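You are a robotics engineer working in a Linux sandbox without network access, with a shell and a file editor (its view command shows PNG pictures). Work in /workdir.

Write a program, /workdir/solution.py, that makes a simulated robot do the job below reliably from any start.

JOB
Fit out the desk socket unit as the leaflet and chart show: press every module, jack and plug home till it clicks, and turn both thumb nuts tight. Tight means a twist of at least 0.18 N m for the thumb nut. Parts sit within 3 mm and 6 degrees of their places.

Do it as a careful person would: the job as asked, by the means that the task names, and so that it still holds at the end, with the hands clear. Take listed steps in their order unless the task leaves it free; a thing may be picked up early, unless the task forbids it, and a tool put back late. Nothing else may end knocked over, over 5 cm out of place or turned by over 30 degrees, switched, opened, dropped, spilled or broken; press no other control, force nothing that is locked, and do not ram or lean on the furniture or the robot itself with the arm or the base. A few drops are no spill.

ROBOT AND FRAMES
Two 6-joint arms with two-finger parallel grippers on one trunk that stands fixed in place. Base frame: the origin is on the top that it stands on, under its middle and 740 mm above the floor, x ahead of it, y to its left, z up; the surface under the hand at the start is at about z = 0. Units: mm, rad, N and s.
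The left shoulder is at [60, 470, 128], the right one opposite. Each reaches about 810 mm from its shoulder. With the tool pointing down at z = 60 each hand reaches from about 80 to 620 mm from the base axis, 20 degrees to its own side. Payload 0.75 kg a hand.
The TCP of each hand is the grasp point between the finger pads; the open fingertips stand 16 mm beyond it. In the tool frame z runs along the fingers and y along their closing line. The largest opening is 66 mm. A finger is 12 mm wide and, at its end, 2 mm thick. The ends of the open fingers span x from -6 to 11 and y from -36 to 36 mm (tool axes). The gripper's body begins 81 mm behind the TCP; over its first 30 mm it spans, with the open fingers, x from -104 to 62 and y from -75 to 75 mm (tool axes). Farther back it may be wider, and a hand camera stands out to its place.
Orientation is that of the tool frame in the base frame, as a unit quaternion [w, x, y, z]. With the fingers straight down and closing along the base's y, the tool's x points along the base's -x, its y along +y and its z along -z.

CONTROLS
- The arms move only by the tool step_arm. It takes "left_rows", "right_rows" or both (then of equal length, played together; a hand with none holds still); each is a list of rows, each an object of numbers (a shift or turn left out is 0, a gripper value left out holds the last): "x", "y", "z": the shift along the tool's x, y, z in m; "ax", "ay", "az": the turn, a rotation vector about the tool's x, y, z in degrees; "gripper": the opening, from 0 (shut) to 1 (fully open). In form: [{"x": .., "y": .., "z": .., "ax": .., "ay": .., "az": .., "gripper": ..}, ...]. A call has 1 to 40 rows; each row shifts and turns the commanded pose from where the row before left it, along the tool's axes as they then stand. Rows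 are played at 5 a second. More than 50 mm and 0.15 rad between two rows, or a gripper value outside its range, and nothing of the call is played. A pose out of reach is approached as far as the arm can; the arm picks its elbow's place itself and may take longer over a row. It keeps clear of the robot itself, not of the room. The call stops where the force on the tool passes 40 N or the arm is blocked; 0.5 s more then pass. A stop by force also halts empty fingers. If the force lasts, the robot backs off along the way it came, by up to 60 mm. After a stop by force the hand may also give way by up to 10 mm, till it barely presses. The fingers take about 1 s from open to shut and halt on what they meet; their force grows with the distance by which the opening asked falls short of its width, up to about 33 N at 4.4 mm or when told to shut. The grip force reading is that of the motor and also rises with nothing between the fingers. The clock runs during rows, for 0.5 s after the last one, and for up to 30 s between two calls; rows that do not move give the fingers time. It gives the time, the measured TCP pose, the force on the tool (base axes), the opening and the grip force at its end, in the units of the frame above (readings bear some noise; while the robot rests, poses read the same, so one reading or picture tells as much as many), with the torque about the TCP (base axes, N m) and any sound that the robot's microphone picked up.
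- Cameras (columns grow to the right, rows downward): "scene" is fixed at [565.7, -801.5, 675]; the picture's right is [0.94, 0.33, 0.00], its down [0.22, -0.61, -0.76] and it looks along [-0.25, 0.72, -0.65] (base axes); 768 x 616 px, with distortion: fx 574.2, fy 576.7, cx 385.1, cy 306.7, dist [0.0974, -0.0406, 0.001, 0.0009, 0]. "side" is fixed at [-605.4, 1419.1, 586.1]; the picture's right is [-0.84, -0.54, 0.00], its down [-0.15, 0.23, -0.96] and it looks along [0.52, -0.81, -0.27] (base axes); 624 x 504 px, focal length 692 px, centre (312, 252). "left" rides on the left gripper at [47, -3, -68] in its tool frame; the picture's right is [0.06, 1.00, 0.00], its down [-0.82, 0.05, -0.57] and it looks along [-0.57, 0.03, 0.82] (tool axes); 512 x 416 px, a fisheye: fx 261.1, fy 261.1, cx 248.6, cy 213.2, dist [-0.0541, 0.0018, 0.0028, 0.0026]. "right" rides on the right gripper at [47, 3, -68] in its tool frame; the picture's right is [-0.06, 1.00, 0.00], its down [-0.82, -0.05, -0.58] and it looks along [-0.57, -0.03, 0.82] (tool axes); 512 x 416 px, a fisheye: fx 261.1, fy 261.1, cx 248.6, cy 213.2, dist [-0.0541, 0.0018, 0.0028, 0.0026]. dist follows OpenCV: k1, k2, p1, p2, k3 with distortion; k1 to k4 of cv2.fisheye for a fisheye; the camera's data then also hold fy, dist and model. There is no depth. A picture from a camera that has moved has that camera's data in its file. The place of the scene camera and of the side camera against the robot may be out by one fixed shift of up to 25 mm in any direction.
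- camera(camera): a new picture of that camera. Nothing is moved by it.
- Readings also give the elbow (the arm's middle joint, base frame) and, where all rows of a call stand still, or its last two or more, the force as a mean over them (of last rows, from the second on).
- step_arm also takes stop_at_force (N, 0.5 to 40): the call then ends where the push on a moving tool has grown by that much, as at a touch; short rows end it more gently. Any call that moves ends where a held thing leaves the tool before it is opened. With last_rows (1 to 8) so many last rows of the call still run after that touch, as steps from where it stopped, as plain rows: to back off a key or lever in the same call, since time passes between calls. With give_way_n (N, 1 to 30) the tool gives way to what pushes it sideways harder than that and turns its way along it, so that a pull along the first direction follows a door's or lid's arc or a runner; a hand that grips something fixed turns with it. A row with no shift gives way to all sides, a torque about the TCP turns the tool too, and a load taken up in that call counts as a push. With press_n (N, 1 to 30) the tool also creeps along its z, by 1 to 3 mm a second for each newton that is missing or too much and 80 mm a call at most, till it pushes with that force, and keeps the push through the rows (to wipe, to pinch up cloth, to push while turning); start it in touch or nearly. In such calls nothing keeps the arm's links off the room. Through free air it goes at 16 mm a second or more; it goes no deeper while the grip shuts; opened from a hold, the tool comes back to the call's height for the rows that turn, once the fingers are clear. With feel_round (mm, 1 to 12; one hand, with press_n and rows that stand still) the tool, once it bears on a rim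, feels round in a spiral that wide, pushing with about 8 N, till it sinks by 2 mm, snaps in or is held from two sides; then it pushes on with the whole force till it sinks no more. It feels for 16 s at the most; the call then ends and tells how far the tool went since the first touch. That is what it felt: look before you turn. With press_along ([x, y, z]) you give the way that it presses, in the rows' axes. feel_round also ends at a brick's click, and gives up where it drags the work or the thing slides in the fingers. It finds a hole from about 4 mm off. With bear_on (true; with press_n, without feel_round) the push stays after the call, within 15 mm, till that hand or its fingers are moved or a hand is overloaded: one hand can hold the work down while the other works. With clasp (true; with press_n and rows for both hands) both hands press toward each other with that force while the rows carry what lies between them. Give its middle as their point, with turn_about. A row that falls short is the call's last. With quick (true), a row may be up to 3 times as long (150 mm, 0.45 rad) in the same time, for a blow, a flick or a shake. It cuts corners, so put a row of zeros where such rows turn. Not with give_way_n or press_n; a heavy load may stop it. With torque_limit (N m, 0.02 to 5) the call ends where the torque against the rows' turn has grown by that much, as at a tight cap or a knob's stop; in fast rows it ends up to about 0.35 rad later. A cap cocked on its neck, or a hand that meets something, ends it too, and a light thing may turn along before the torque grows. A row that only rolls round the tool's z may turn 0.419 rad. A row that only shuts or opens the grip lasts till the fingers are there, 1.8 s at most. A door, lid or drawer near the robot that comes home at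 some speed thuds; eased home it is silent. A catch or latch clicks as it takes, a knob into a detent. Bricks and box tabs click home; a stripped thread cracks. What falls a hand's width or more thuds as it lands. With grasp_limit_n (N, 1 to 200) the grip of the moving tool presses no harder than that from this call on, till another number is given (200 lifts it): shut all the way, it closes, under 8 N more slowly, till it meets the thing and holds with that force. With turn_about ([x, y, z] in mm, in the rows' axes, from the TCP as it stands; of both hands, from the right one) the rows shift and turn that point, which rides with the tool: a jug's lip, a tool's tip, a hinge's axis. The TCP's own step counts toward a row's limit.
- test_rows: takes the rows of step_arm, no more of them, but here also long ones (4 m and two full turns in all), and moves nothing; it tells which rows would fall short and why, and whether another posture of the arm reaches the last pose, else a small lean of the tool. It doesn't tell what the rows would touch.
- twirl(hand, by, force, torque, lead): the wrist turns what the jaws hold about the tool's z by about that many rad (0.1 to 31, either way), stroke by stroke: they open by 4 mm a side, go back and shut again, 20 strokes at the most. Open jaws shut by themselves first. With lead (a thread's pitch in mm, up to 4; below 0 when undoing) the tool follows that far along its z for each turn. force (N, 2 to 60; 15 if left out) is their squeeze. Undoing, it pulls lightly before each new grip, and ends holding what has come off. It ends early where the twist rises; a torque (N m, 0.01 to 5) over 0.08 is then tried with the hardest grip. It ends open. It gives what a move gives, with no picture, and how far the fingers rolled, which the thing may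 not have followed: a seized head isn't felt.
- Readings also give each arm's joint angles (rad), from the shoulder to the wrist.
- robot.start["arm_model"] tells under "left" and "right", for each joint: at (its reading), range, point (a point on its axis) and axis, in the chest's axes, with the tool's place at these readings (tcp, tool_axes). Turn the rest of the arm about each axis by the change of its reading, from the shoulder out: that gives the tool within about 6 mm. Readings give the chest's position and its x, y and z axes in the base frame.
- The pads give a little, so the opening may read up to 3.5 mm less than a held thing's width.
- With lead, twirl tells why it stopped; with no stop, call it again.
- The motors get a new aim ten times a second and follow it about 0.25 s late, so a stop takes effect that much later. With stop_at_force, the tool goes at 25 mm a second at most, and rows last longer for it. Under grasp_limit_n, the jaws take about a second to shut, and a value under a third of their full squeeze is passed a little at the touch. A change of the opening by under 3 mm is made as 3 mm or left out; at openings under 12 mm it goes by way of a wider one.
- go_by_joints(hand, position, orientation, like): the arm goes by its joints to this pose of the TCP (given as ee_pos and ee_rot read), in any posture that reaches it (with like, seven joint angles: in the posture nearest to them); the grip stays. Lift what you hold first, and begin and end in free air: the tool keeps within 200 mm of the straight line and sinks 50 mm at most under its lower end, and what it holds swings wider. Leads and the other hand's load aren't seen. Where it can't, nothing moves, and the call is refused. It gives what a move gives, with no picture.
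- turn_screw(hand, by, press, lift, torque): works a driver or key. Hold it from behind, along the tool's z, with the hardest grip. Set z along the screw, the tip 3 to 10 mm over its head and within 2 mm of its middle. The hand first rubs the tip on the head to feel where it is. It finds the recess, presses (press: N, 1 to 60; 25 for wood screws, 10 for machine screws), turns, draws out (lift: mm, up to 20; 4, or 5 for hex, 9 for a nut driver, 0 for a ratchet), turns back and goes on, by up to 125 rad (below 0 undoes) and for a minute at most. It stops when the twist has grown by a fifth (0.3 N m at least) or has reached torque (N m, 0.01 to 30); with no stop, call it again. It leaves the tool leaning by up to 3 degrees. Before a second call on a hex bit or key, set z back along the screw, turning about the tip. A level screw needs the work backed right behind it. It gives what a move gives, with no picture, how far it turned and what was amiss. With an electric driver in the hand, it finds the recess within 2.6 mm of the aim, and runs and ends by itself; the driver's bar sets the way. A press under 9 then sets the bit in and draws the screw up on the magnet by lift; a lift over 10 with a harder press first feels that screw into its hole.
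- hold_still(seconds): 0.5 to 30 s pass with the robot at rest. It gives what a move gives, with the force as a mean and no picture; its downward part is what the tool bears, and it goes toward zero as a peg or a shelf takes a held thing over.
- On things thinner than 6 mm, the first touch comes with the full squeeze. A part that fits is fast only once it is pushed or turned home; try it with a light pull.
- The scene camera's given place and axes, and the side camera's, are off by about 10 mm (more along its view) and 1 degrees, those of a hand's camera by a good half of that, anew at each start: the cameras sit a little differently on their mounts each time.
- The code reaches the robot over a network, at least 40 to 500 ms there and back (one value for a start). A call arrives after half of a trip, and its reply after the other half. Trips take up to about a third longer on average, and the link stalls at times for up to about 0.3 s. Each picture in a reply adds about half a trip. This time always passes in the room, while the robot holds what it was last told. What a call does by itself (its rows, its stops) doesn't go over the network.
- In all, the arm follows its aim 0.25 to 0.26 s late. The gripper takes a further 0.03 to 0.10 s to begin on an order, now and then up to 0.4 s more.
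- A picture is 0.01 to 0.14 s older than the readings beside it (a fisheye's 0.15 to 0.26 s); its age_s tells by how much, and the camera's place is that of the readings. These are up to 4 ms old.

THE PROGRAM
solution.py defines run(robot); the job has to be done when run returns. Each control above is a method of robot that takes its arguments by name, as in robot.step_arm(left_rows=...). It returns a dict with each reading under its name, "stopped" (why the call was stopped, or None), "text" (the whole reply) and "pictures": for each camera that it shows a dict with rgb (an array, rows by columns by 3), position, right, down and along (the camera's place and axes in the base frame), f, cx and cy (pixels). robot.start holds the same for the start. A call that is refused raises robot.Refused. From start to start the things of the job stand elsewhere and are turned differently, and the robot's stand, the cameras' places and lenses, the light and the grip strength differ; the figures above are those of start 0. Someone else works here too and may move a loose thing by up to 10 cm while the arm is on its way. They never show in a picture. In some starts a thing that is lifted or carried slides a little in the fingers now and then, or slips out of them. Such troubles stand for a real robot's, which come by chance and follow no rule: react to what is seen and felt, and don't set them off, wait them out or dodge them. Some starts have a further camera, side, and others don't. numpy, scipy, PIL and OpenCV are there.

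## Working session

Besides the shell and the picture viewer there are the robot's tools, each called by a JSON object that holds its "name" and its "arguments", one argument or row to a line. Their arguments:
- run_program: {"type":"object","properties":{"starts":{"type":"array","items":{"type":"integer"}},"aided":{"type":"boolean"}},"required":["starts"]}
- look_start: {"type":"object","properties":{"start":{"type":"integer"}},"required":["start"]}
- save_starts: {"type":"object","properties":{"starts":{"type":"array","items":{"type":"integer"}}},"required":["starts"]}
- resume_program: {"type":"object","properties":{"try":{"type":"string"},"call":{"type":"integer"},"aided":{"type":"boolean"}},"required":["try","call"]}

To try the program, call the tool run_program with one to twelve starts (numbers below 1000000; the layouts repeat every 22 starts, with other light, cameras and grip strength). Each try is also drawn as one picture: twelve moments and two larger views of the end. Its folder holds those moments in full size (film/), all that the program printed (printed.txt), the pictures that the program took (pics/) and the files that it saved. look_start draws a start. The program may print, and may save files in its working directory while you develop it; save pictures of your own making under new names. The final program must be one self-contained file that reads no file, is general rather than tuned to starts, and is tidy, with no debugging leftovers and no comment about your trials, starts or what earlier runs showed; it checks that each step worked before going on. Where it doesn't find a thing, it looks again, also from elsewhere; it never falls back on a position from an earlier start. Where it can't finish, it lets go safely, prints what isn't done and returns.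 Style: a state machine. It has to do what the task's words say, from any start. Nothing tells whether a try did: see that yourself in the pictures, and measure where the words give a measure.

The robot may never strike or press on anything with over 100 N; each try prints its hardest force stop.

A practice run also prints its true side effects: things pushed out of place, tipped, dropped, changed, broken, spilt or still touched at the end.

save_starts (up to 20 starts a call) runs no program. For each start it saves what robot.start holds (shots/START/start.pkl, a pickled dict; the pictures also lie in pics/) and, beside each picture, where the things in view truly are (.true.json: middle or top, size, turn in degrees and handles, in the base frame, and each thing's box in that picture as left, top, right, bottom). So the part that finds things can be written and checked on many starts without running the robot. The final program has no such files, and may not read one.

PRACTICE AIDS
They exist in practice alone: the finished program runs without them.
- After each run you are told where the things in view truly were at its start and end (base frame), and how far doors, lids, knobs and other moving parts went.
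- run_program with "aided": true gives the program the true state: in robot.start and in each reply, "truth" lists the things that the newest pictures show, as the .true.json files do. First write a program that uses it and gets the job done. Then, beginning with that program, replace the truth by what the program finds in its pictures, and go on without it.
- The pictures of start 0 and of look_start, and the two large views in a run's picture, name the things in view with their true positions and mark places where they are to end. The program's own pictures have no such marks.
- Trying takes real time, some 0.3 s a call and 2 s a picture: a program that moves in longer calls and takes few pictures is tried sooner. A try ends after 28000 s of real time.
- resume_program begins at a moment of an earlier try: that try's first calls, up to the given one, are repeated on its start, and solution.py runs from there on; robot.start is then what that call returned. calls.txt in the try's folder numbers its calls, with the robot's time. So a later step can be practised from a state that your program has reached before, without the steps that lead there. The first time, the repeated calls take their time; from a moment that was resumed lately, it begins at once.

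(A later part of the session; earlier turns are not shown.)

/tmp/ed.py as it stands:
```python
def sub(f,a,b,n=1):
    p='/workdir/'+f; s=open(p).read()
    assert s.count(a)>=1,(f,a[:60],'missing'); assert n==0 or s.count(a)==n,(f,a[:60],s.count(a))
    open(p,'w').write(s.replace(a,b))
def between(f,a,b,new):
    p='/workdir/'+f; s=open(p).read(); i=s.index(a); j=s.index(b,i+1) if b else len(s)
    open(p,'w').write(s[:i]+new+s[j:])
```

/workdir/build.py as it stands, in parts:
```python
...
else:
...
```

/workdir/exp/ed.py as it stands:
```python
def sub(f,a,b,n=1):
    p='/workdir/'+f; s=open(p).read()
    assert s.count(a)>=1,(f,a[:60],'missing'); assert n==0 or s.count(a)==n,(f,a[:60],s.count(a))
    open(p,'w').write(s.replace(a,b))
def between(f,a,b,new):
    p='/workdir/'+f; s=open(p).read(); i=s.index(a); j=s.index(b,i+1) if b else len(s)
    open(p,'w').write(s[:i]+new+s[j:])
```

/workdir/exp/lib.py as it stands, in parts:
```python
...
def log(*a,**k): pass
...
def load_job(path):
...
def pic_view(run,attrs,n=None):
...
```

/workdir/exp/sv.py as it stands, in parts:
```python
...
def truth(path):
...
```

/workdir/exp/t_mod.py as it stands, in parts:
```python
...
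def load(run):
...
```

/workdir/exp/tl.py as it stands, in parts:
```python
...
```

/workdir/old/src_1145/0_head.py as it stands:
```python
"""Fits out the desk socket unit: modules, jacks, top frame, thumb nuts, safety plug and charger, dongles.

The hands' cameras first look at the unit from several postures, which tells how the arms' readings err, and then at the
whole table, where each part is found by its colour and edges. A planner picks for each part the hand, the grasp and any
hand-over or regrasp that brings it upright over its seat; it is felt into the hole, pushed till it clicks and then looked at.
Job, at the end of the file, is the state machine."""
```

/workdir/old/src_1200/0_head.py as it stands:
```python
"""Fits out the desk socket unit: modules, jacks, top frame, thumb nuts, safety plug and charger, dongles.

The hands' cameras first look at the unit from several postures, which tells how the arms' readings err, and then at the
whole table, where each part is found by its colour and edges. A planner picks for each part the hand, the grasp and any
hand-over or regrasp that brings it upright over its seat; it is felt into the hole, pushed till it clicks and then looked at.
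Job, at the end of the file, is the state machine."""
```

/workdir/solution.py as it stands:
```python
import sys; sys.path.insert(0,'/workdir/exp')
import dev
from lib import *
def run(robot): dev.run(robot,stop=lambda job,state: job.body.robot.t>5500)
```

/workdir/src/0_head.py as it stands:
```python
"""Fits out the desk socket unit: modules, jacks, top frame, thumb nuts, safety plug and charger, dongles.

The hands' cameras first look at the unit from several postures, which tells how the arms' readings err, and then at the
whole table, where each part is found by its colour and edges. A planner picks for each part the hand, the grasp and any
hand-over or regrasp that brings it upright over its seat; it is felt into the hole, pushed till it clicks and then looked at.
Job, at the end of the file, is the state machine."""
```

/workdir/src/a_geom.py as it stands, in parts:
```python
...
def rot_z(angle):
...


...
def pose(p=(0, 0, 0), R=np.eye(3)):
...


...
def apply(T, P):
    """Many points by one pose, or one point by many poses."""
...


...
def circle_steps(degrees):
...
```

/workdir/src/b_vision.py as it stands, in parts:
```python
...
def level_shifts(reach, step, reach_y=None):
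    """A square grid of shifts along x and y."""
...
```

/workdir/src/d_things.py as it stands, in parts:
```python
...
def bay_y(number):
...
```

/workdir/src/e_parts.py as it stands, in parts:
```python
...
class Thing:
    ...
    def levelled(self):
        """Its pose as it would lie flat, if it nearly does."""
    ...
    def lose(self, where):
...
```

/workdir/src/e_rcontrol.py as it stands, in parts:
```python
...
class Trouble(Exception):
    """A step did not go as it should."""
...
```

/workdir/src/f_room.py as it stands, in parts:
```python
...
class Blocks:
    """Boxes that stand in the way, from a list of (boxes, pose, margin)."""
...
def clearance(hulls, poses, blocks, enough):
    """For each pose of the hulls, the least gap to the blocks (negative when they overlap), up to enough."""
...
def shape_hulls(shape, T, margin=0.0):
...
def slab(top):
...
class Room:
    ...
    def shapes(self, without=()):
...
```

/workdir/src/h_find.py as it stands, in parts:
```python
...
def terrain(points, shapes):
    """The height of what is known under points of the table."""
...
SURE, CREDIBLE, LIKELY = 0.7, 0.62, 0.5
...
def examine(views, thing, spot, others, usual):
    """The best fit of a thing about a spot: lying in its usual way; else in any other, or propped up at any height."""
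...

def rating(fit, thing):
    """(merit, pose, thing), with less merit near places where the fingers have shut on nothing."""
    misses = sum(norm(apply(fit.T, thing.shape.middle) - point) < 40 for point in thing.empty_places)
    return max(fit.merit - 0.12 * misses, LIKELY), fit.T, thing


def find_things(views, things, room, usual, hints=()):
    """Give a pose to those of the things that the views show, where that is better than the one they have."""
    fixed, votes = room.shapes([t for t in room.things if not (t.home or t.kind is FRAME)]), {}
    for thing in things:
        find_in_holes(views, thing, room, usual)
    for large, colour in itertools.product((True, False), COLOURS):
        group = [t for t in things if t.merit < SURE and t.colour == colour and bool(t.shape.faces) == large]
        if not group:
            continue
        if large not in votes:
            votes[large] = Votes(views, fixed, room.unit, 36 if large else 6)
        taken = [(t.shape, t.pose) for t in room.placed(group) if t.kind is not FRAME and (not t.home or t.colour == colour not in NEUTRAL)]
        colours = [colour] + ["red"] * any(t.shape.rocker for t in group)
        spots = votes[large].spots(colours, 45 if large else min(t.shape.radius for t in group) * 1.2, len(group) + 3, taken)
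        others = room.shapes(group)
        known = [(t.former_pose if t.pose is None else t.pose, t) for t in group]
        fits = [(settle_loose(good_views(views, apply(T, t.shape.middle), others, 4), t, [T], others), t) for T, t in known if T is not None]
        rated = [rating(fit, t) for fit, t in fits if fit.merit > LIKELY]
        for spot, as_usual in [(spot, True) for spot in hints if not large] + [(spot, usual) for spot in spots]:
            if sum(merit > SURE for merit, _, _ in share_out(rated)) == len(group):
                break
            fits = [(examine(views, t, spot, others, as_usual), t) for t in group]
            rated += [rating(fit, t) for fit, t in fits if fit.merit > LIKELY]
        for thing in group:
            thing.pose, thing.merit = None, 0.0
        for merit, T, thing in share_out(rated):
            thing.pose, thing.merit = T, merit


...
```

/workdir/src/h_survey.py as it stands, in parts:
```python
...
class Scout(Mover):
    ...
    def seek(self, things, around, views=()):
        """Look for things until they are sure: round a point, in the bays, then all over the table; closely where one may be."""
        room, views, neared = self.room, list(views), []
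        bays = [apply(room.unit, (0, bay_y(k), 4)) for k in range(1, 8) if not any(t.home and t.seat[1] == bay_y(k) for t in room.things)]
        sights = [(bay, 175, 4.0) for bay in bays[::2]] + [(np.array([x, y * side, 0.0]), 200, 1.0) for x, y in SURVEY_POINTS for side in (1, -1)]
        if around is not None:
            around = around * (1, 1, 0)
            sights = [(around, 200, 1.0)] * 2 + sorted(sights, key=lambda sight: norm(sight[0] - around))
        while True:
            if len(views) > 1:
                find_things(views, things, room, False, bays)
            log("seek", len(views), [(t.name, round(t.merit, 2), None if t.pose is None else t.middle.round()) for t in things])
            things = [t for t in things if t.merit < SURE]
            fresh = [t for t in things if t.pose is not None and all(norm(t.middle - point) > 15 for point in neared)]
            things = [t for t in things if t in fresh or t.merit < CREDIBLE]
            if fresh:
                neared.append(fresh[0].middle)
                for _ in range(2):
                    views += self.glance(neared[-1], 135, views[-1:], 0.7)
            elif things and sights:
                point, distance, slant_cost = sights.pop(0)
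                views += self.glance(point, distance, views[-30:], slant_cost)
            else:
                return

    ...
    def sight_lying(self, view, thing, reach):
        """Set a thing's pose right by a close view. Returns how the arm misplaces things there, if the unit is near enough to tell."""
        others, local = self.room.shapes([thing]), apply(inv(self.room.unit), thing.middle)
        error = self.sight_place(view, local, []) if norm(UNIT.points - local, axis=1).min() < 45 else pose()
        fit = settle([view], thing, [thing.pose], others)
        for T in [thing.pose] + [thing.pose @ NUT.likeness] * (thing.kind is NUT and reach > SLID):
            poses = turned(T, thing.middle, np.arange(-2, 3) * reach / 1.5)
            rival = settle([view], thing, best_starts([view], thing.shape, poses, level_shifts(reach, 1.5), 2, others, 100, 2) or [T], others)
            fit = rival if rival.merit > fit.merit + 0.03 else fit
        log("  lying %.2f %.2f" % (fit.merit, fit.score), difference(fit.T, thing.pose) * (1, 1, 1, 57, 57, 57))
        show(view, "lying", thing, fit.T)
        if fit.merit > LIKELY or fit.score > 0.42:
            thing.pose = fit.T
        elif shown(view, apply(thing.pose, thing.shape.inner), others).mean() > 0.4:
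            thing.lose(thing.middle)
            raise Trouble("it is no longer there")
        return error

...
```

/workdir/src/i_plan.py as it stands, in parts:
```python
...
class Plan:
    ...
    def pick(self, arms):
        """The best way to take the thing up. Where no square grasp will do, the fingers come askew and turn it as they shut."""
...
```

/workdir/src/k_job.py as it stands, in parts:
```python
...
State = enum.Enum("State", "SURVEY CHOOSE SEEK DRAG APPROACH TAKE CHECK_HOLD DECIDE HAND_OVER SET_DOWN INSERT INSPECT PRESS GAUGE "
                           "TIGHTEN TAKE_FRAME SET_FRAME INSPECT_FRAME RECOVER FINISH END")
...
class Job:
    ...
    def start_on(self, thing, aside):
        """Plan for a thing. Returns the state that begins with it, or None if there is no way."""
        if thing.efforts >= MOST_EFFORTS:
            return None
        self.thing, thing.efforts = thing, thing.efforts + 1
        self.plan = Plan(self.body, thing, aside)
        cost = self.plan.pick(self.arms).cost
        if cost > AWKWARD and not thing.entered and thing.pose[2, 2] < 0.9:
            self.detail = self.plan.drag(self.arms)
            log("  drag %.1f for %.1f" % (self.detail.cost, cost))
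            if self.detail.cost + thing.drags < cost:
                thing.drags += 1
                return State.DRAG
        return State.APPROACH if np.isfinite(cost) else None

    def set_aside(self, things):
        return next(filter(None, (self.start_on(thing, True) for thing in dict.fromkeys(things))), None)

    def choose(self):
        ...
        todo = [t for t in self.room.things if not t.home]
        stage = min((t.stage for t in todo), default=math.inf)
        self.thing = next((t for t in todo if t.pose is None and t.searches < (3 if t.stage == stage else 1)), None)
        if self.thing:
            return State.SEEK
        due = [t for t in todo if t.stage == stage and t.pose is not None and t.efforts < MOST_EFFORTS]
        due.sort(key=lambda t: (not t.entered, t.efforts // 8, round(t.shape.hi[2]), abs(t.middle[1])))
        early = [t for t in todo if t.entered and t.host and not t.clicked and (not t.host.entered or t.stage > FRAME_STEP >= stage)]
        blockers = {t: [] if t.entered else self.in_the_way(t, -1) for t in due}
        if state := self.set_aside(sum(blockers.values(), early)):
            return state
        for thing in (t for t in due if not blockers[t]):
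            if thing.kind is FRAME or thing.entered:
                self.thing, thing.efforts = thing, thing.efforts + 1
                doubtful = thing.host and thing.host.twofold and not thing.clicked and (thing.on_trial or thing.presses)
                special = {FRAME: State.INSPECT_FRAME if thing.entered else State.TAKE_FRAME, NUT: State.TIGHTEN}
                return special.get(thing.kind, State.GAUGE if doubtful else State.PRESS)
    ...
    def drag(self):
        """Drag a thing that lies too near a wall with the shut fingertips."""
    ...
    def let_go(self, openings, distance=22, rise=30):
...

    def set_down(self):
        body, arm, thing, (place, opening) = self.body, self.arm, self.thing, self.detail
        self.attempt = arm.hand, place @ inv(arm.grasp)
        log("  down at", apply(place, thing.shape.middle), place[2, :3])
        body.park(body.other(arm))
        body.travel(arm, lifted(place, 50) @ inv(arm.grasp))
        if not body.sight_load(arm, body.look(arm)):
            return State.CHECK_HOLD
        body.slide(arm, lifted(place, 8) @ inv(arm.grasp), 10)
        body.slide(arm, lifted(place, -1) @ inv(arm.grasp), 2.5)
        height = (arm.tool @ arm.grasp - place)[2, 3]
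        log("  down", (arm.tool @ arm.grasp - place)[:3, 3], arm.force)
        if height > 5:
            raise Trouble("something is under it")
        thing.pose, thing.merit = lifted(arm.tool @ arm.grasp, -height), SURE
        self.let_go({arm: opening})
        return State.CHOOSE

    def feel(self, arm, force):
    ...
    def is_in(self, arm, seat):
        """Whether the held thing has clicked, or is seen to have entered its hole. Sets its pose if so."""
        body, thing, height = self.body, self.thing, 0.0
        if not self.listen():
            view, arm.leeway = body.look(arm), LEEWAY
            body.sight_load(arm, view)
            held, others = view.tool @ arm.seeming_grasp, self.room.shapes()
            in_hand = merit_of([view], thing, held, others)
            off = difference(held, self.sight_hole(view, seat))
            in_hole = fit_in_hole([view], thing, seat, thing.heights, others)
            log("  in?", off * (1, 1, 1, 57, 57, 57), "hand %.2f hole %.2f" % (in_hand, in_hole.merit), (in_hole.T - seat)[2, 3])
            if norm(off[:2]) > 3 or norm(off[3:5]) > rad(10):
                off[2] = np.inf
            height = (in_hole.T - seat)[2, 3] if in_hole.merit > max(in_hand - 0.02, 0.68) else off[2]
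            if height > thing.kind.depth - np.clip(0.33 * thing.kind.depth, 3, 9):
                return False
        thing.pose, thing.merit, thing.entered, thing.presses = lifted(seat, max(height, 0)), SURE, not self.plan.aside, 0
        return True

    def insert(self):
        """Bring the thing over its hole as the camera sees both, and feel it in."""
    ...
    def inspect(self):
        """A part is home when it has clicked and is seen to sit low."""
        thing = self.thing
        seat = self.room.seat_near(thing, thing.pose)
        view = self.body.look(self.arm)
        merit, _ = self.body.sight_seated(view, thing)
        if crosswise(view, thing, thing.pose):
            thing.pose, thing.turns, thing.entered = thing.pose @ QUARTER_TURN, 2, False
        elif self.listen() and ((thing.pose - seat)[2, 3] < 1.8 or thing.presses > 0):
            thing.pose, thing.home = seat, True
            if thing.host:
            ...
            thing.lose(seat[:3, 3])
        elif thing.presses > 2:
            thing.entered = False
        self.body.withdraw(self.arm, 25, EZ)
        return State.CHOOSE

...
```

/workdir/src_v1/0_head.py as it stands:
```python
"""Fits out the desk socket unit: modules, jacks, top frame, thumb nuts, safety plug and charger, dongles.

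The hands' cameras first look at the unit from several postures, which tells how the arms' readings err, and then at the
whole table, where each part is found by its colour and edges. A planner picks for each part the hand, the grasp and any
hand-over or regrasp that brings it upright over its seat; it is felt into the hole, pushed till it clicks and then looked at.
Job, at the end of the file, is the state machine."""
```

```bash
cd /workdir && python - <<'EOF'
import sys; sys.path.insert(0,'exp')
from ed import *
sub('src/h_find.py',"fit.merit - 0.12 * misses","fit.merit - 0.07 * misses")
sub('src/h_find.py','with less merit near places where the fingers have shut on nothing.','with less merit near places that have proved empty.')
sub('src/h_survey.py','''            thing.lose(thing.middle)
            raise Trouble("it is no longer there")''','''            thing.empty_places += [thing.middle] * (thing.merit < SURE)
            thing.lose(thing.middle)
            raise Trouble("it is no longer there")''')
f='src/k_job.py'
sub(f,'''            self.detail = self.plan.drag(self.arms)
''','''            thing.pose = thing.levelled()
            self.detail = self.plan.drag(self.arms)
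''')
sub(f,'''        return next(filter(None, (self.start_on(thing, True) for thing in dict.fromkeys(things))), None)
''','''        """Begin to move the first of some things that can be moved out of the way; it stays evicted till it has been put down."""
        for thing in dict.fromkeys(things):
            if state := self.start_on(thing, True):
                thing.evicted = True
                return state
''')
sub(f,'''        blockers = {t''','''        early += [t for t in todo if t.evicted and t.pose is not None]
        blockers = {t''')
sub(f,'''        self.let_go({arm: opening})
        return State.CHOOSE
''','''        if thing.evicted and thing.offered and thing.kind is MODULE:
            for other in (t for t in self.room.things if t.merit < SURE and not t.entered and t.kind is not FRAME):
                other.lose(apply(self.room.unit, thing.seat))
                other.searches = 0
        thing.evicted = False
        self.let_go({arm: opening})
        return State.CHOOSE
''')
sub(f,'''    def set_down(self):
''','''    def set_down(self):
        """Put the held thing on the table. If it is a module that did not go home, a thing that was not surely found may be in its bay."""
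''')
sub(f,"SURE, not self.plan.aside, 0\n        return True","SURE, not self.plan.aside, 0\n        thing.evicted = False\n        return True")
sub(f,'''        elif thing.presses > 2:
            thing.entered = False
''','''        elif thing.presses > 2:
            thing.entered, thing.evicted = False, thing.kind is MODULE
''')
EOF
sed -n '/def start_on/,/def seek/p' src/k_job.py; cat exp/dev.py; ls runs/039_start89/st | sort -n | head -30 | tr '\n' ' '; grep -n "def load_job" -A14 exp/lib.py
```

```text
    def start_on(self, thing, aside):
        """Plan for a thing. Returns the state that begins with it, or None if there is no way."""
        if thing.efforts >= MOST_EFFORTS:
            return None
        self.thing, thing.efforts = thing, thing.efforts + 1
        self.plan = Plan(self.body, thing, aside)
        cost = self.plan.pick(self.arms).cost
        if cost > AWKWARD and not thing.entered and thing.pose[2, 2] < 0.9:
            thing.pose = thing.levelled()
            self.detail = self.plan.drag(self.arms)
            log("  drag %.1f for %.1f" % (self.detail.cost, cost))
            if self.detail.cost + thing.drags < cost:
                thing.drags += 1
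                return State.DRAG
        return State.APPROACH if np.isfinite(cost) else None

    def set_aside(self, things):
        """Begin to move the first of some things that can be moved out of the way; it stays evicted till it has been put down."""
        for thing in dict.fromkeys(things):
            if state := self.start_on(thing, True):
                thing.evicted = True
                return state

    def choose(self):
        """Take the leaflet's steps in their order; first find what is lost, and clear away what is in the way."""
        todo = [t for t in self.room.things if not t.home]
        stage = min((t.stage for t in todo), default=math.inf)
        self.thing = next((t for t in todo if t.pose is None and t.searches < (3 if t.stage == stage else 1)), None)
        if self.thing:
            return State.SEEK
        due = [t for t in todo if t.stage == stage and t.pose is not None and t.efforts < MOST_EFFORTS]
        due.sort(key=lambda t: (not t.entered, t.efforts // 8, round(t.shape.hi[2]), abs(t.middle[1])))
        early = [t for t in todo if t.entered and t.host and not t.clicked and (not t.host.entered or t.stage > FRAME_STEP >= stage)]
        early += [t for t in todo if t.evicted and t.pose is not None]
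        blockers = {t: [] if t.entered else self.in_the_way(t, -1) for t in due}
        if state := self.set_aside(sum(blockers.values(), early)):
            return state
        for thing in (t for t in due if not blockers[t]):
            if thing.kind is FRAME or thing.entered:
                self.thing, thing.efforts = thing, thing.efforts + 1
                doubtful = thing.host and thing.host.twofold and not thing.clicked and (thing.on_trial or thing.presses)
                special = {FRAME: State.INSPECT_FRAME if thing.entered else State.TAKE_FRAME, NUT: State.TIGHTEN}
                return special.get(thing.kind, State.GAUGE if doubtful else State.PRESS)
            if state := self.start_on(thing, False):
                return state
        for thing in due:
            near = [t for t in self.room.placed([thing]) if not (t.home or t.entered or t.kind is FRAME)
                    and norm(t.middle - thing.middle) < t.shape.radius + thing.shape.radius + 25]
            if state := self.set_aside(near + self.in_the_way(thing, 25)):
                return state
        for thing in due:
            thing.efforts += 6
            thing.lose(thing.middle)
        return State.CHOOSE if due else State.FINISH

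    def seek(self):
"""dev wrapper: logs, state pickles, resume"""
import sys; sys.path.insert(0,'/workdir/exp')
import lib
from lib import *
import traceback, copy, json
class Proxy:
    def __init__(s,robot,n=0): s.r=robot; s.n=n; s.t=robot.start['t']; s.start=robot.start; s.Refused=robot.Refused; s.picn={}; s.truths=open('truth.pkl','wb')
    def __getattr__(s,name):
        f=getattr(s.r,name)
        def g(**k):
            s.n+=1; r=f(**k); s.t=r.get('t',s.t) or s.t
            if r.get('truth'): pickle.dump((s.n,r['truth']),s.truths); s.truths.flush()
            if name!='camera':
                e=extra(r['text']).replace('; the commanded pose is now the measured one','')
                if e: lib.log('    TEXT',e[:300])
            return r
        return g
def fmt(a):
    if isinstance(a,np.ndarray): return '['+' '.join('%.1f'%x for x in a.ravel())+']'
    if isinstance(a,float): return '%.1f'%a
    if isinstance(a,(list,tuple)): return '('+', '.join(x if isinstance(x,str) else '%.2f'%x if isinstance(x,float) else fmt(x) for x in a)+')'
    return str(a)
def run(robot,resume=None,patch=None,stop=None,hook=None):
    out=open('log.txt','w'); shows=open('shows.pkl','wb'); os.makedirs('st',exist_ok=True)
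    P=Proxy(robot,int(resume.split('/')[-1].split('.')[0]) if resume else 0)
    moves=open('moves.pkl','wb'); play0=lib.Body.play
    def play(s,commands,widths=None,**o):
        pre={a.hand:dict(q0=a.q,c0=a.command,bias=a.bias.copy(),cmds=np.array(c)) for a,c in commands.items()}
        try: return play0(s,commands,widths,**o)
        finally:
            for a in commands: pickle.dump(dict(pre[a.hand],hand=a.hand,n=P.n,q1=a.q,o=o,stopped=s.stopped,force=a.force),moves)
            moves.flush()
    lib.Body.play=play
    def log(*a,job=None,state=None,arm=None,way=None,slow=None):
        if way is not None: pickle.dump(dict(hand=arm.hand,n=P.n,way=np.array(way),slow=slow),moves)
        print('%d %.0f %.0f'%(P.n,P.t,time.process_time()),*map(fmt,a),file=out,flush=True)
        if job is not None and state.name in('CHOOSE','DECIDE','RECOVER'):
            r,job.body.robot=job.body.robot,None
            try: pickle.dump((job,state.name,{k:getattr(lib,k).grasps for k in KINDS}),open('st/%d.pkl'%P.n,'wb'))
            finally: job.body.robot=r
        if job is not None and hook: hook(job,state)
        if job is not None and stop and stop(job,state): raise KeyboardInterrupt
    def show(view,tag,thing,T,at=None):
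        pickle.dump(dict(n=view.call,tag=tag,name=thing.name,T=T,at=at,view={k:x for k,x in view.__dict__.items() if k not in('tone','free','unmasked','maps')}),shows); shows.flush()
    lib.log,lib.show=log,show
    look0=lib.Body.look
    def look(s,arm):
        v=look0(s,arm); v.call=P.n; P.first=v.first=getattr(P,'__dict__').get('first',v.number-1); return v
    lib.Body.look=look
    reg0=lib.Scout.registered; regs=open('views.pkl','wb')
    def registered(s,view):
        v=reg0(s,view); pickle.dump({k:x for k,x in v.__dict__.items() if k not in('tone','free','unmasked','maps')},regs); regs.flush(); return v
    lib.Scout.registered=registered
    seek0=lib.Scout.seek
    def seek(s,things,around,views=()):
        if views: pickle.dump(dict(views=[({k:x for k,x in v.__dict__.items() if k not in('tone','free','unmasked','maps')}) for v in views],unit=s.room.unit),open('wide.pkl','wb'))
        return seek0(s,things,around,views)
    lib.Scout.seek=seek
    try:
        if resume:
            job,state=load_job('/workdir/runs/'+resume); job.body.robot=P
            if patch: patch(job)
            job.run(State[state])
        else: Job(P).run()
    except KeyboardInterrupt: print('stopped by dev')
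    except Exception: log(traceback.format_exc()); print(traceback.format_exc()[-600:])
    log('END')
64.pkl 66.pkl 69.pkl 73.pkl 75.pkl 78.pkl 82.pkl 99.pkl 101.pkl 117.pkl 128.pkl 130.pkl 138.pkl 148.pkl 156.pkl 166.pkl 188.pkl 198.pkl 200.pkl 204.pkl 214.pkl 229.pkl 232.pkl 235.pkl 239.pkl 248.pkl 255.pkl 270.pkl 278.pkl 289.pkl 45:def load_job(path):
46-    job,state,_=pickle.load(open(path,'rb')); fresh={t.name:t for t in make_things()}
47-    for t in job.room.things:
48-        f=fresh[t.name]
49-        if job.plan and job.plan.thing is t: f.kind.grasps=t.kind.grasps
50-        t.kind,t.shape,t.seat,t.slot=f.kind,f.shape,f.seat,f.slot
51-        for k,x in f.__dict__.items(): t.__dict__.setdefault(k,x)
52-    return job,state
53-EYES={}
54-def pic_view(run,attrs,n=None):
55-    fs=sorted((f for f in glob.glob(run+'/pics/*.png') if not f.split('/')[-1].startswith('000')),key=lambda f:int(f.split('/')[-1].split('_')[0]))
56-    f=[fs[attrs['number']-1-attrs.get('first',0)]]; assert attrs['hand'] in f[0].split('/')[-1]
57-    tone=cv2.GaussianBlur(np.log1p(cv2.imread(f[0])[:,:,::-1].astype(np.float32)/24),(0,0),0.6)
58-    v=unpack((cv2.imencode('.png',np.round(tone*TONES).astype(np.uint8))[1],{k:x for k,x in attrs.items() if k!='tool'})); v.tool=attrs['tool']
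59-    if run not in EYES:
```

```bash
cd /workdir && python - <<'EOF'
import sys; sys.path.insert(0,'exp')
from ed import *
sub('src/k_job.py',"            self.detail = self.plan.drag(self.arms)\n","            cost, self.detail = self.plan.pick(self.arms).cost, self.plan.drag(self.arms)\n")
EOF
W=100 ./lg 039_start89 320 362 | grep -v "^[0-9]*   " | tr '\n' ';' | cut -c1-900; ls runs/039_start89/st | sort -n | sed -n 31,50p | tr '\n' ' '
```

```text
302.pkl 311.pkl 325.pkl 334.pkl 351.pkl 366.pkl 380.pkl 394.pkl 403.pkl 417.pkl 431.pkl 445.pkl 459.pkl 468.pkl 484.pkl 493.pkl 510.pkl 519.pkl 536.pkl 550.pkl 
```

```bash
cd /workdir && W=100 ./lg 039_start89 296 400 | grep -E "^[0-9]+ +[A-Z]{4}" | tr -s ' ' | tr '\n' ';' | cut -c1-900; python build.py dev "'039_start89/st/380.pkl', stop=lambda job,state: job.body.robot.t>1900 or all(t.home for t in job.room.things if t.kind is MODULE)"
```

```text
297 TEXT [-0.4, 0.2, -1.8] | heard: snap | sank;300 INSPECT white socket;311 INSERT charging module;318 TEXT [-0.8, 1.6, -28.8] | sank;320 TEXT [-0.6, 0.7, -1.4] | heard: snap | sank;323 INSPECT charging module;334 INSERT white carrier;343 TEXT [-1.2, 0.3, -25.9] | sank;345 TEXT [-0.7, 0.7, 0.0] | sank;349 INSPECT white carrier;351 PRESS white carrier;364 INSPECT white carrier;366 PRESS white carrier;378 INSPECT white carrier;380 PRESS white carrier;392 INSPECT white carrier;
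```

{"name": "resume_program", "arguments": {
  "try": "039_start89",
  "call": 380,
  "aided": true
}}

```text
start 89: the program ran to its end; ended at 1931 s after 397 calls; force stops 0; side effects: none; picture: runs/040_start89/film.png
truly, at the start (base frame, mm): top frame middle [445.0, -15.0, 17.0], turned -90.0 degrees; switch module middle [256.0, -467.0, 24.0], turned -109.0 degrees; socket module middle [293.0, 339.0, 21.0], turned 134.0 degrees; socket module middle [353.0, -508.0, 21.0], turned -53.0 degrees; charging module middle [428.0, 439.0, 21.0], turned 77.0 degrees; jack carrier middle [276.0, -346.0, 21.0], turned -108.0 degrees; jack carrier middle [327.0, 461.0, 21.0], turned 166.0 degrees; blank module middle [423.0, 232.0, 21.0], turned -6.0 degrees; network jack middle [178.0, 63.0, 9.0], turned 136.0 degrees; video jack middle [277.0, -36.0, 9.0], turned 76.0 degrees; network jack middle [273.0, 150.0, 9.0], turned 83.0 degrees; audio jack middle [118.0, 223.0, 9.0], turned -25.0 degrees; memory stick middle [235.0, 5.0, 40.0], turned -90.0 degrees; receiver dongle middle [347.0, -101.0, 8.0], turned 92.0 degrees; video dongle middle [235.0, -95.0, 50.0], turned -90.0 degrees; phone charger middle [432.0, -380.0, 12.0], turned 113.0 degrees
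truly, at the end (base frame, mm): top frame middle [445.0, -15.0, 17.0], turned -90.0 degrees; switch module middle [345.0, 129.0, 32.0], turned 90.0 degrees; socket module middle [345.0, 81.0, 29.0], turned 90.0 degrees; socket module middle [345.0, 33.0, 29.0], turned -90.0 degrees; charging module middle [345.0, -15.0, 29.0], turned 90.0 degrees; jack carrier middle [345.0, -63.0, 29.0], turned 90.0 degrees; jack carrier middle [288.0, -340.0, 21.0], turned -135.0 degrees; blank module middle [345.0, -159.0, 29.0], turned 90.0 degrees; network jack middle [178.0, 63.0, 9.0], turned 136.0 degrees; video jack middle [277.0, -36.0, 9.0], turned 76.0 degrees; network jack middle [273.0, 150.0, 9.0], turned 83.0 degrees; audio jack middle [118.0, 223.0, 9.0], turned -25.0 degrees; memory stick middle [235.0, 5.0, 40.0], turned -90.0 degrees; receiver dongle middle [347.0, -109.0, 8.0], turned 90.0 degrees; video dongle middle [235.0, -95.0, 50.0], turned -90.0 degrees; phone charger middle [432.0, -380.0, 12.0], turned 113.0 degrees
stopped by dev
```

```bash
cd /workdir; python exp/tl.py 040_start89 0 | cut -c1-400; W=140 ./lg 040_start89 380 900 'touch|place|host|cal |dragged|load|CHOOSE|push|TEXT|seated|seek [01] ' | sed -n 12,75p
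```

```text
380 57s white carrier P i a t dn
412 122s receiver SEEK
448 171s white carrier a t in i P i P i P i a t dn
532 247s receiver SEEK
595 60s red socket a t in i
620 99s switch a t in i P i
658 165s white carrier a t in i P i P i P i a t dn
743 139s receiver SEEK DRAG
404   DECIDE white carrier
404   next 0.1 right tilt 1
404   SET_DOWN white carrier
404   down at [290.0 -340.0 21.0] [0.0 0.0 1.0]
409   down [0.6 0.2 0.2] [-0.7 0.5 3.5]
412   SEEK receiver
416   seek 2 ((receiver, 0.61, [354.0 83.0 55.0]))
420   seek 4 ((receiver, 0.56, [99.0 3.0 6.0]))
420   seek 4 ((receiver, 0.00, None))
422   seek 5 ((receiver, 0.61, [422.0 -196.0 29.0]))
426   seek 7 ((receiver, 0.57, [422.0 -196.0 29.0]))
428   seek 8 ((receiver, 0.57, [422.0 -196.0 29.0]))
430   seek 9 ((receiver, 0.57, [422.0 -196.0 29.0]))
432   seek 10 ((receiver, 0.53, [422.0 -196.0 29.0]))
435   seek 11 ((receiver, 0.52, [422.0 -196.0 29.0]))
438   seek 12 ((receiver, 0.52, [422.0 -196.0 29.0]))
441   seek 13 ((receiver, 0.52, [422.0 -196.0 29.0]))
443   seek 14 ((receiver, 0.52, [422.0 -196.0 29.0]))
446   seek 15 ((receiver, 0.52, [422.0 -196.0 29.0]))
448   seek 16 ((receiver, 0.64, [351.0 200.0 11.0]))
448   seek 16 ((receiver, 0.66, [351.0 200.0 11.0]))
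448   APPROACH white carrier
448   pick 0.3 right site 38.5 46.8 open 62.8 tilt 0 skew 0 [290.6 -339.8 21.0]
450   lying 0.86 0.72 [-0.1 -0.2 0.0 -0.1 0.0 0.0]
450   TAKE white carrier
450   pick 0.1 right site 38.5 46.8 open 62.8 tilt 0 skew 0 [290.5 -340.0 21.0]
453   lying 0.82 0.68 [0.2 0.1 0.1 0.0 0.0 -0.0]
454   reached [1.0 0.1 -0.2] [0.1 0.7 -1.8]
455   shut 45.6 46.8 [0.1 -1.1 0.0]
457   DECIDE white carrier
457   next 0.0 right tilt 0
457   INSERT white carrier
464   over [-0.7 -0.7 2.9] [-0.6 -0.8 0.0]
466   felt [-0.5 -0.4 4.5] [-0.1 -0.8 -1.3]
468   felt [0.2 0.7 3.9] [-0.1 -0.6 3.3]
469   in? [0.2 -0.5 4.3 -0.3 -1.1 -0.2] hand 0.73 hole 0.72 4.1
471   INSPECT white carrier
473   PRESS white carrier
485   INSPECT white carrier
487   PRESS white carrier
499   INSPECT white carrier
501   PRESS white carrier
513   INSPECT white carrier
515   APPROACH white carrier
515   pick 0.5 right site 38.5 46.8 open 62.8 tilt 2 skew 0 [346.7 -111.2 33.2]
517   lying 0.80 0.84 [0.2 0.4 -0.0 0.1 -0.0 0.2]
517   TAKE white carrier
517   pick 0.2 right site 38.5 46.8 open 62.8 tilt 2 skew 0 [346.9 -110.8 33.2]
520   lying 0.76 0.78 [0.0 -0.2 -0.2 -0.0 0.0 0.1]
521   reached [-0.1 0.1 -0.2] [1.7 1.4 0.0]
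522   shut 46.0 46.8 [0.9 1.6 -0.5]
524   DECIDE white carrier
524   next 0.1 right tilt 1
524   SET_DOWN white carrier
524   down at [290.0 -340.0 21.0] [0.0 0.0 1.0]
529   down [-0.1 -0.1 0.4] [-0.4 -1.2 4.4]
532   SEEK receiver
536   seek 2 ((receiver, 0.62, [364.0 58.0 67.0]))
540   seek 4 ((receiver, 0.58, [369.0 83.0 55.0]))
545   seek 6 ((receiver, 0.60, [361.0 -209.0 40.0]))
549   seek 8 ((receiver, 0.61, [361.0 -209.0 40.0]))
551   seek 9 ((receiver, 0.55, [352.0 -99.0 8.0]))
551   seek 9 ((receiver, 0.55, [352.0 -99.0 8.0]))
553   seek 10 ((receiver, 0.55, [352.0 -99.0 8.0]))
```

```bash
cd /workdir && W=140 ./lg 040_start89 553 900 | grep -E "seek|DRAG|drag |lying" | awk '{$1=$1};1' | sed 's/((receiver,//' | tr '\n' ';' | cut -c1-1500; cat > exp/t_false.py <<'EOF'
"""for each seek log line with a pose: refit with the views so far; print merit, score, truth distance"""
import sys; sys.path.insert(0,'/workdir/exp')
from lib import *
import lib
from multiprocessing import Pool
def many(f):
    out=[]
    with open(f,'rb') as h:
        while True:
            try: out.append(pickle.load(h))
            except EOFError: return out
def one(run):
    out=[]; L=[l for l in open(run+'/log.txt') if ' seek ' in l and '[' in l]
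    if not L: return out
    V=many(run+'/views.pkl'); TR=many(run+'/truth.pkl'); states=sorted((int(f.split('/')[-1][:-4]),f) for f in glob.glob(run+'/st/*.pkl')); seen=set()
    for l in L:
        n,count=int(l.split()[0]),int(l.split()[4])
        for name,merit,xyz in re.findall(r'\(([a-z ]+), ([\d.]+), \[([-\d. ]+)\]\)',l):
            p=np.array(xyz.split(),float)
            if (n,name) in seen or count<2 or name!='receiver': continue
            seen.add((n,name))
            job,_=load_job(([f for k,f in states if k<=n] or [states[0][1]])[-1]); room=job.room; t=[x for x in room.things if x.name==name][0]; t.lose(None)
            views=[pic_view(run,a) for a in [a for a in V if a['call']<=n][-min(count,30):]]; others=room.shapes([t])
            spot=p*(1,1,0); spot[2]=terrain(spot[None],others)[0]
            fit=max((examine(views,t,spot,others,u) for u in (True,False)),key=lambda f:f.merit)
            if fit.T is None: continue
            tr=[x for k,T in TR if k<=n+30 for x in T if 'receiver' in x['name']]; m=apply(fit.T,t.shape.middle)
            gap=clearance(shape_hulls(t.shape,pose()),fit.T[None],Blocks([slab(0)]+[(s.boxes,T,0) for s,T in others]),9)[0]
            out.append((run[-11:],n,float(merit),round(fit.merit,2),round(fit.score,2),m.round(),round(gap),round(min(norm(m-x['centre']) for x in tr[-40:])) if tr else -1))
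    return out
if __name__=='__main__':
    with Pool(2) as p: R=sum(p.map(one,sorted(glob.glob('/workdir/runs/03[89]_*')+glob.glob('/workdir/runs/040_*'))[::-1],1),[])
    pickle.dump(R,open('/tmp/false.pkl','wb'))
    for good in (True,False):
        print('TRUE' if good else 'FALSE',' '.join('%.2f/%.2f/%d'%(r[3],r[4],r[6]) for r in R if (r[7]<12)==good and r[3]>0.5))
EOF
timeout 570 python exp/t_false.py
```

```text
553 seek 10  0.55, [352.0 -99.0 8.0]));556 seek 11  0.55, [352.0 -99.0 8.0]));559 seek 12  0.56, [352.0 -99.0 8.0]));562 seek 13  0.56, [352.0 -99.0 8.0]));565 seek 14  0.56, [352.0 -99.0 8.0]));568 seek 15  0.56, [352.0 -99.0 8.0]));570 seek 16  0.56, [352.0 -99.0 8.0]));573 seek 17  0.56, [352.0 -99.0 8.0]));575 seek 18  0.56, [352.0 195.0 14.0]));575 seek 18  0.60, [352.0 195.0 14.0]));578 seek 19  0.61, [352.0 195.0 14.0]));581 seek 20  0.62, [352.0 195.0 14.0]));583 seek 21  0.61, [352.0 195.0 14.0]));586 seek 22  0.54, [352.0 195.0 14.0]));588 seek 23  0.60, [108.0 380.0 6.0]));588 seek 23  0.00, None));590 seek 24  0.51, [111.0 -386.0 4.0]));590 seek 24  0.00, None));592 seek 25  0.00, None));595 seek 26  0.00, None));598 lying 0.87 0.68 [0.4 0.4 0.3 -0.1 -0.0 0.3];601 lying 0.86 0.74 [-0.1 0.1 0.1 0.1 0.0 -0.0];622 lying 0.91 0.87 [0.1 -0.1 0.1 -0.1 -0.0 0.2];625 lying 0.90 0.86 [-0.0 -0.1 -0.1 -0.1 -0.1 0.0];661 lying 0.85 0.72 [0.0 -0.2 -0.0 -0.0 0.1 -0.0];664 lying 0.84 0.68 [0.3 -0.0 0.0 -0.0 -0.1 0.1];728 lying 0.80 0.84 [0.3 0.2 -0.1 0.1 -0.0 0.2];731 lying 0.78 0.81 [0.0 -0.0 -0.1 0.0 -0.0 0.0];743 seek 0  0.00, None));745 seek 1  0.00, None));747 seek 2  0.70, [362.0 59.0 66.0]));751 seek 4  0.55, [365.0 72.0 53.0]));756 seek 6  0.52, [365.0 72.0 53.0]));758 seek 7  0.58, [352.0 -100.0 8.0]));758 seek 7  0.58, [352.0 -100.0 8.0]));761 seek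 8  0.58, [352.0 -100.0 8.0]));763 seek 9  0.62, [352.0 -99.0 8.0]));763 drag 32.0 for inf;763 DRAG receiver;765 lying 0.58
TRUE 0.62/0.50/0 0.62/0.50/0 0.62/0.50/0 0.62/0.50/0 0.62/0.50/0 0.62/0.50/0 0.62/0.50/0 0.62/0.50/0 0.62/0.50/0 0.69/0.66/-1 0.69/0.59/-1 0.69/0.58/-1 0.75/0.48/0 0.83/0.65/0 0.79/0.55/0 0.78/0.49/0 0.67/0.62/0 0.71/0.76/-1 0.69/0.60/0 0.70/0.34/0 0.68/0.43/-1 0.67/0.62/1 0.67/0.52/0 0.71/0.51/0 0.78/0.49/0
FALSE 0.64/0.69/0 0.58/0.53/0 0.61/0.35/1 0.55/0.22/0 0.55/0.22/0 0.55/0.22/0 0.55/0.19/0 0.55/0.19/0 0.55/0.19/0 0.55/0.19/0 0.55/0.19/0 0.55/0.19/0 0.65/0.46/1 0.61/0.45/0 0.51/0.33/-1 0.60/0.42/-2 0.58/0.32/-2 0.63/0.38/0 0.63/0.38/0 0.63/0.38/0 0.63/0.38/0 0.52/0.34/-2 0.70/0.53/0 0.56/0.35/-6 0.51/0.26/0 0.59/0.35/-1 0.56/0.53/-6 0.57/0.58/-14
```

```bash
cd /workdir && python - <<'EOF'
import sys; sys.path.insert(0,'exp')
from ed import *
f='src/h_find.py'
between(f,"def rating(fit, thing):","def find_things",'''def rating(fit, thing):
    """(merit, pose, thing), with more merit where the thing was last seen, and less elsewhere and near places that have proved empty."""
    middle = apply(fit.T, thing.shape.middle)
    misses = sum(norm(middle - point) < 40 for point in thing.empty_places)
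    nearness = 0 if thing.last_seen is None else 0.05 if norm((middle - thing.last_seen)[:2]) < 25 else -0.06
    return max(fit.merit + nearness - 0.04 * misses, LIKELY), fit.T, thing


''')
f='src/h_survey.py'
sub(f,'''            sights = [(around, 200, 1.0)] * 2 + sorted(sights, key=lambda sight: norm(sight[0] - around))
''','''            sights = [(around, 200, 1.0), (around, 145, 4.0), (around, 145, 2.0)] + sorted(sights, key=lambda sight: norm(sight[0] - around))
            hints += [around + shift + EZ * terrain(around[None], [(UNIT, room.unit)]) for shift in level_shifts(7, 14)]
''')
sub(f,'''        bays = [apply(room.unit, (0, bay_y(k), 4)) for k in range(1, 8) if not any(t.home and t.seat[1] == bay_y(k) for t in room.things)]
        sights = [(bay, 175, 4.0) for bay in bays[::2]]''','''        hints = [apply(room.unit, (0, bay_y(k), 4)) for k in range(1, 8) if not any(t.home and t.seat[1] == bay_y(k) for t in room.things)]
        sights = [(bay, 175, 4.0) for bay in hints[::2]]''')
sub(f,"find_things(views, things, room, False, bays)","find_things(views, things, room, False, hints)")
EOF
grep -n "def level_shifts" -A7 src/*.py | cut -d- -f3-; python - <<'EOF'
import sys; sys.path.insert(0,'/workdir/exp')
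from lib import *
print(level_shifts(7,14), len(level_shifts(11,2.5)), terrain(np.array([[3.,bay_y(6)+5,0]]),[(UNIT,pose())]))
EOF
```

```text
src/b_vision.py:354:def level_shifts(reach, step, reach_y=None):
    """A square grid of shifts along x and y."""
    xs, ys = (np.arange(-(r // step), r // step + 1) * step for r in (reach, reach_y or reach))
    return np.stack(np.meshgrid(xs, ys, [0.0]), -1).reshape(-1, 3)


def best_starts(views, shape, poses, shifts, count, others=(), most=70, apart=4.0):
    """The few poses, unlike each other, that the scans of the given ones rate best."""
[[0. 0. 0.]] 81 [4.]
```

```bash
cd /workdir && python - <<'EOF'
import sys; sys.path.insert(0,'exp')
from ed import *
sub('src/h_survey.py',"            hints += [around + shift + EZ * terrain(around[None], [(UNIT, room.unit)]) for shift in level_shifts(7, 14)]\n",
"            spots = around + (7, 7, 0) @ rot_z(circle_steps(90))\n            hints += list(spots + EZ * terrain(spots, [(UNIT, room.unit)]).min())\n")
EOF
python build.py dev "'039_start89/st/380.pkl', stop=lambda job,state: job.body.robot.t>1450 or any(t.home for t in job.room.things if t.name=='white carrier')"; head -1 runs/040_start89/log.txt
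```

```text
380 871 1 CHOOSE white carrier
```

{"name": "resume_program", "arguments": {
  "try": "039_start89",
  "call": 380,
  "aided": true
}}

```text
start 89: the program ran to its end; ended at 1452 s after 202 calls; force stops 0; side effects: none; picture: runs/041_start89/film.png
truly, at the start (base frame, mm): top frame middle [445.0, -15.0, 17.0], turned -90.0 degrees; switch module middle [256.0, -467.0, 24.0], turned -109.0 degrees; socket module middle [293.0, 339.0, 21.0], turned 134.0 degrees; socket module middle [353.0, -508.0, 21.0], turned -53.0 degrees; charging module middle [428.0, 439.0, 21.0], turned 77.0 degrees; jack carrier middle [276.0, -346.0, 21.0], turned -108.0 degrees; jack carrier middle [327.0, 461.0, 21.0], turned 166.0 degrees; blank module middle [423.0, 232.0, 21.0], turned -6.0 degrees; network jack middle [178.0, 63.0, 9.0], turned 136.0 degrees; video jack middle [277.0, -36.0, 9.0], turned 76.0 degrees; network jack middle [273.0, 150.0, 9.0], turned 83.0 degrees; audio jack middle [118.0, 223.0, 9.0], turned -25.0 degrees; memory stick middle [235.0, 5.0, 40.0], turned -90.0 degrees; receiver dongle middle [347.0, -101.0, 8.0], turned 92.0 degrees; video dongle middle [235.0, -95.0, 50.0], turned -90.0 degrees; phone charger middle [432.0, -380.0, 12.0], turned 113.0 degrees
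truly, at the end (base frame, mm): top frame middle [445.0, -15.0, 17.0], turned -90.0 degrees; switch module middle [256.0, -467.0, 24.0], turned -109.0 degrees; socket module middle [345.0, 81.0, 29.0], turned 90.0 degrees; socket module middle [353.0, -508.0, 21.0], turned -53.0 degrees; charging module middle [345.0, -15.0, 29.0], turned 90.0 degrees; jack carrier middle [345.0, -63.0, 29.0], turned 90.0 degrees; jack carrier middle [288.0, -341.0, 21.0], turned -135.0 degrees; blank module middle [345.0, -159.0, 29.0], turned 90.0 degrees; network jack middle [178.0, 63.0, 9.0], turned 136.0 degrees; video jack middle [277.0, -36.0, 9.0], turned 76.0 degrees; network jack middle [273.0, 150.0, 9.0], turned 83.0 degrees; audio jack middle [118.0, 223.0, 9.0], turned -25.0 degrees; memory stick middle [235.0, 5.0, 40.0], turned -90.0 degrees; receiver dongle middle [351.0, -113.0, 8.0], turned 91.0 degrees; video dongle middle [235.0, -95.0, 50.0], turned -90.0 degrees; phone charger middle [432.0, -380.0, 12.0], turned 113.0 degrees
stopped by dev
```

```bash
cd /workdir; python exp/tl.py 041_start89 0 | cut -c1-400; W=120 ./lg 041_start89 410 900 'touch|place|host|cal |dragged|load|CHOOSE|push|TEXT|seated|seek [01] |RECOVER|APPROACH|TAKE|DRAG' | sed 's/right site 1.8 11.5 open 18.1//' | awk '{$1=$1};1' | head -70
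```

```text
380 54s white carrier P i a t dn
411 527s receiver SEEK DRAG a t DRAG a t DRAG a t DRAG a t DRAG a t DRAG a t a t !grip SEEK DRAG a t a t !grip SEEK DRAG
411 SEEK receiver
415 seek 2 ((receiver, 0.68, [352.0 -96.0 8.0]))
415 seek 2 ((receiver, 0.67, [352.0 -96.0 8.0]))
415 drag 32.2 for inf
418 lying 0.54 0.65 [-0.3 -1.4 -0.0 0.0 0.0 -1.7]
429 drag 28.7 for 25.2
429 pick 25.2 tilt 0 skew 0 [354.4 -110.8 7.8]
432 lying 0.59 0.58 [-0.4 3.8 0.0 0.0 -0.0 0.8]
432 drag 29.1 for inf
435 lying 0.64 0.60 [-0.3 -0.2 -0.0 0.0 -0.0 0.7]
450 drag 28.8 for 25.4
450 pick 25.4 tilt 0 skew 0 [354.0 -110.9 7.9]
453 lying 0.56 0.56 [-3.1 -2.2 -0.0 -0.0 -0.0 2.3]
453 drag 30.5 for inf
455 lying 0.54 0.45 [0.3 0.8 0.1 -0.0 0.0 -4.2]
469 drag 30.1 for 27.0
469 pick 27.0 tilt 0 skew 0 [351.9 -110.4 7.8]
471 lying 0.53 0.45 [-0.0 1.6 0.0 0.0 0.1 1.7]
471 drag 31.3 for inf
473 lying 0.62 0.54 [-0.2 -0.3 -0.1 -0.0 0.0 0.6]
486 drag 31.0 for 27.9
486 pick 27.9 tilt 0 skew 0 [352.9 -110.3 7.8]
488 lying 0.53 0.54 [0.7 -1.0 0.0 -0.0 -0.0 2.2]
488 drag 29.0 for inf
490 lying 0.64 0.65 [-1.4 0.4 0.0 -0.1 -0.0 -1.3]
502 drag 28.7 for 25.5
502 pick 25.5 tilt 0 skew 0 [353.6 -110.8 7.8]
504 lying 0.55 0.57 [-1.7 -0.9 -0.0 0.0 0.1 0.6]
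504 drag 29.6 for inf
506 lying 0.52 0.46 [-0.2 -0.5 -0.0 0.0 0.0 0.1]
517 drag 29.4 for 26.3
517 pick 26.3 tilt 0 skew 0 [351.8 -110.5 7.8]
519 lying 0.52 0.46 [0.3 0.4 -0.0 0.0 0.2 -0.1]
519 drag 32.6 for 30.9
519 pick 30.9 tilt 0 skew 0 [352.1 -110.1 7.7]
520 lying 0.54 0.52 [-0.0 0.1 0.0 0.0 0.2 -0.5]
520 pick 33.4 tilt 0 skew 0 [352.1 -110.2 7.7]
523 lying 0.49 0.46 [-0.4 -1.0 0.0 0.0 -0.0 -0.2]
524 reached [-1.9 0.2 -11.2] [-4.9 -6.6 14.3]
525 reached [-2.1 0.5 -10.6] [-5.1 -9.7 18.8]
528 shut 0.0 11.5 [0.6 0.6 0.8]
529 TROUBLE the fingers did not shut on it as they should
531 SEEK receiver
536 seek 2 ((receiver, 0.70, [354.0 -105.0 10.0]))
536 seek 2 ((receiver, 0.70, [354.0 -105.0 10.0]))
536 drag 23.9 for inf
538 lying 0.63 0.54 [-0.9 0.4 -0.1 0.0 0.0 1.3]
550 drag 23.3 for 20.1
550 pick 20.1 tilt 0 skew 0 [354.4 -110.9 9.7]
553 lying 0.57 0.54 [0.6 0.5 0.0 -0.0 -0.0 1.0]
553 drag 25.0 for 23.8
553 pick 23.8 tilt 0 skew 0 [355.0 -110.1 9.8]
554 lying 0.59 0.59 [0.1 -0.2 0.0 -0.0 -0.0 0.9]
554 pick 26.5 tilt 0 skew 0 [355.0 -110.1 9.8]
557 lying 0.58 0.57 [0.0 0.2 0.0 0.0 -0.0 -0.5]
558 reached [2.2 0.4 -9.4] [-5.7 -8.8 11.4]
559 reached [2.6 0.2 -8.7] [-6.5 -11.4 15.3]
562 shut 0.0 11.5 [0.5 0.7 0.3]
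563 TROUBLE the fingers did not shut on it as they should
565 SEEK receiver
569 seek 2 ((receiver, 0.64, [355.0 -106.0 8.0]))
569 seek 2 ((receiver, 0.63, [355.0 -106.0 8.0]))
569 drag 29.8 for inf
571 lying 0.59 0.64 [-0.1 0.4 -0.0 0.0 -0.0 -0.7]
582 END
```

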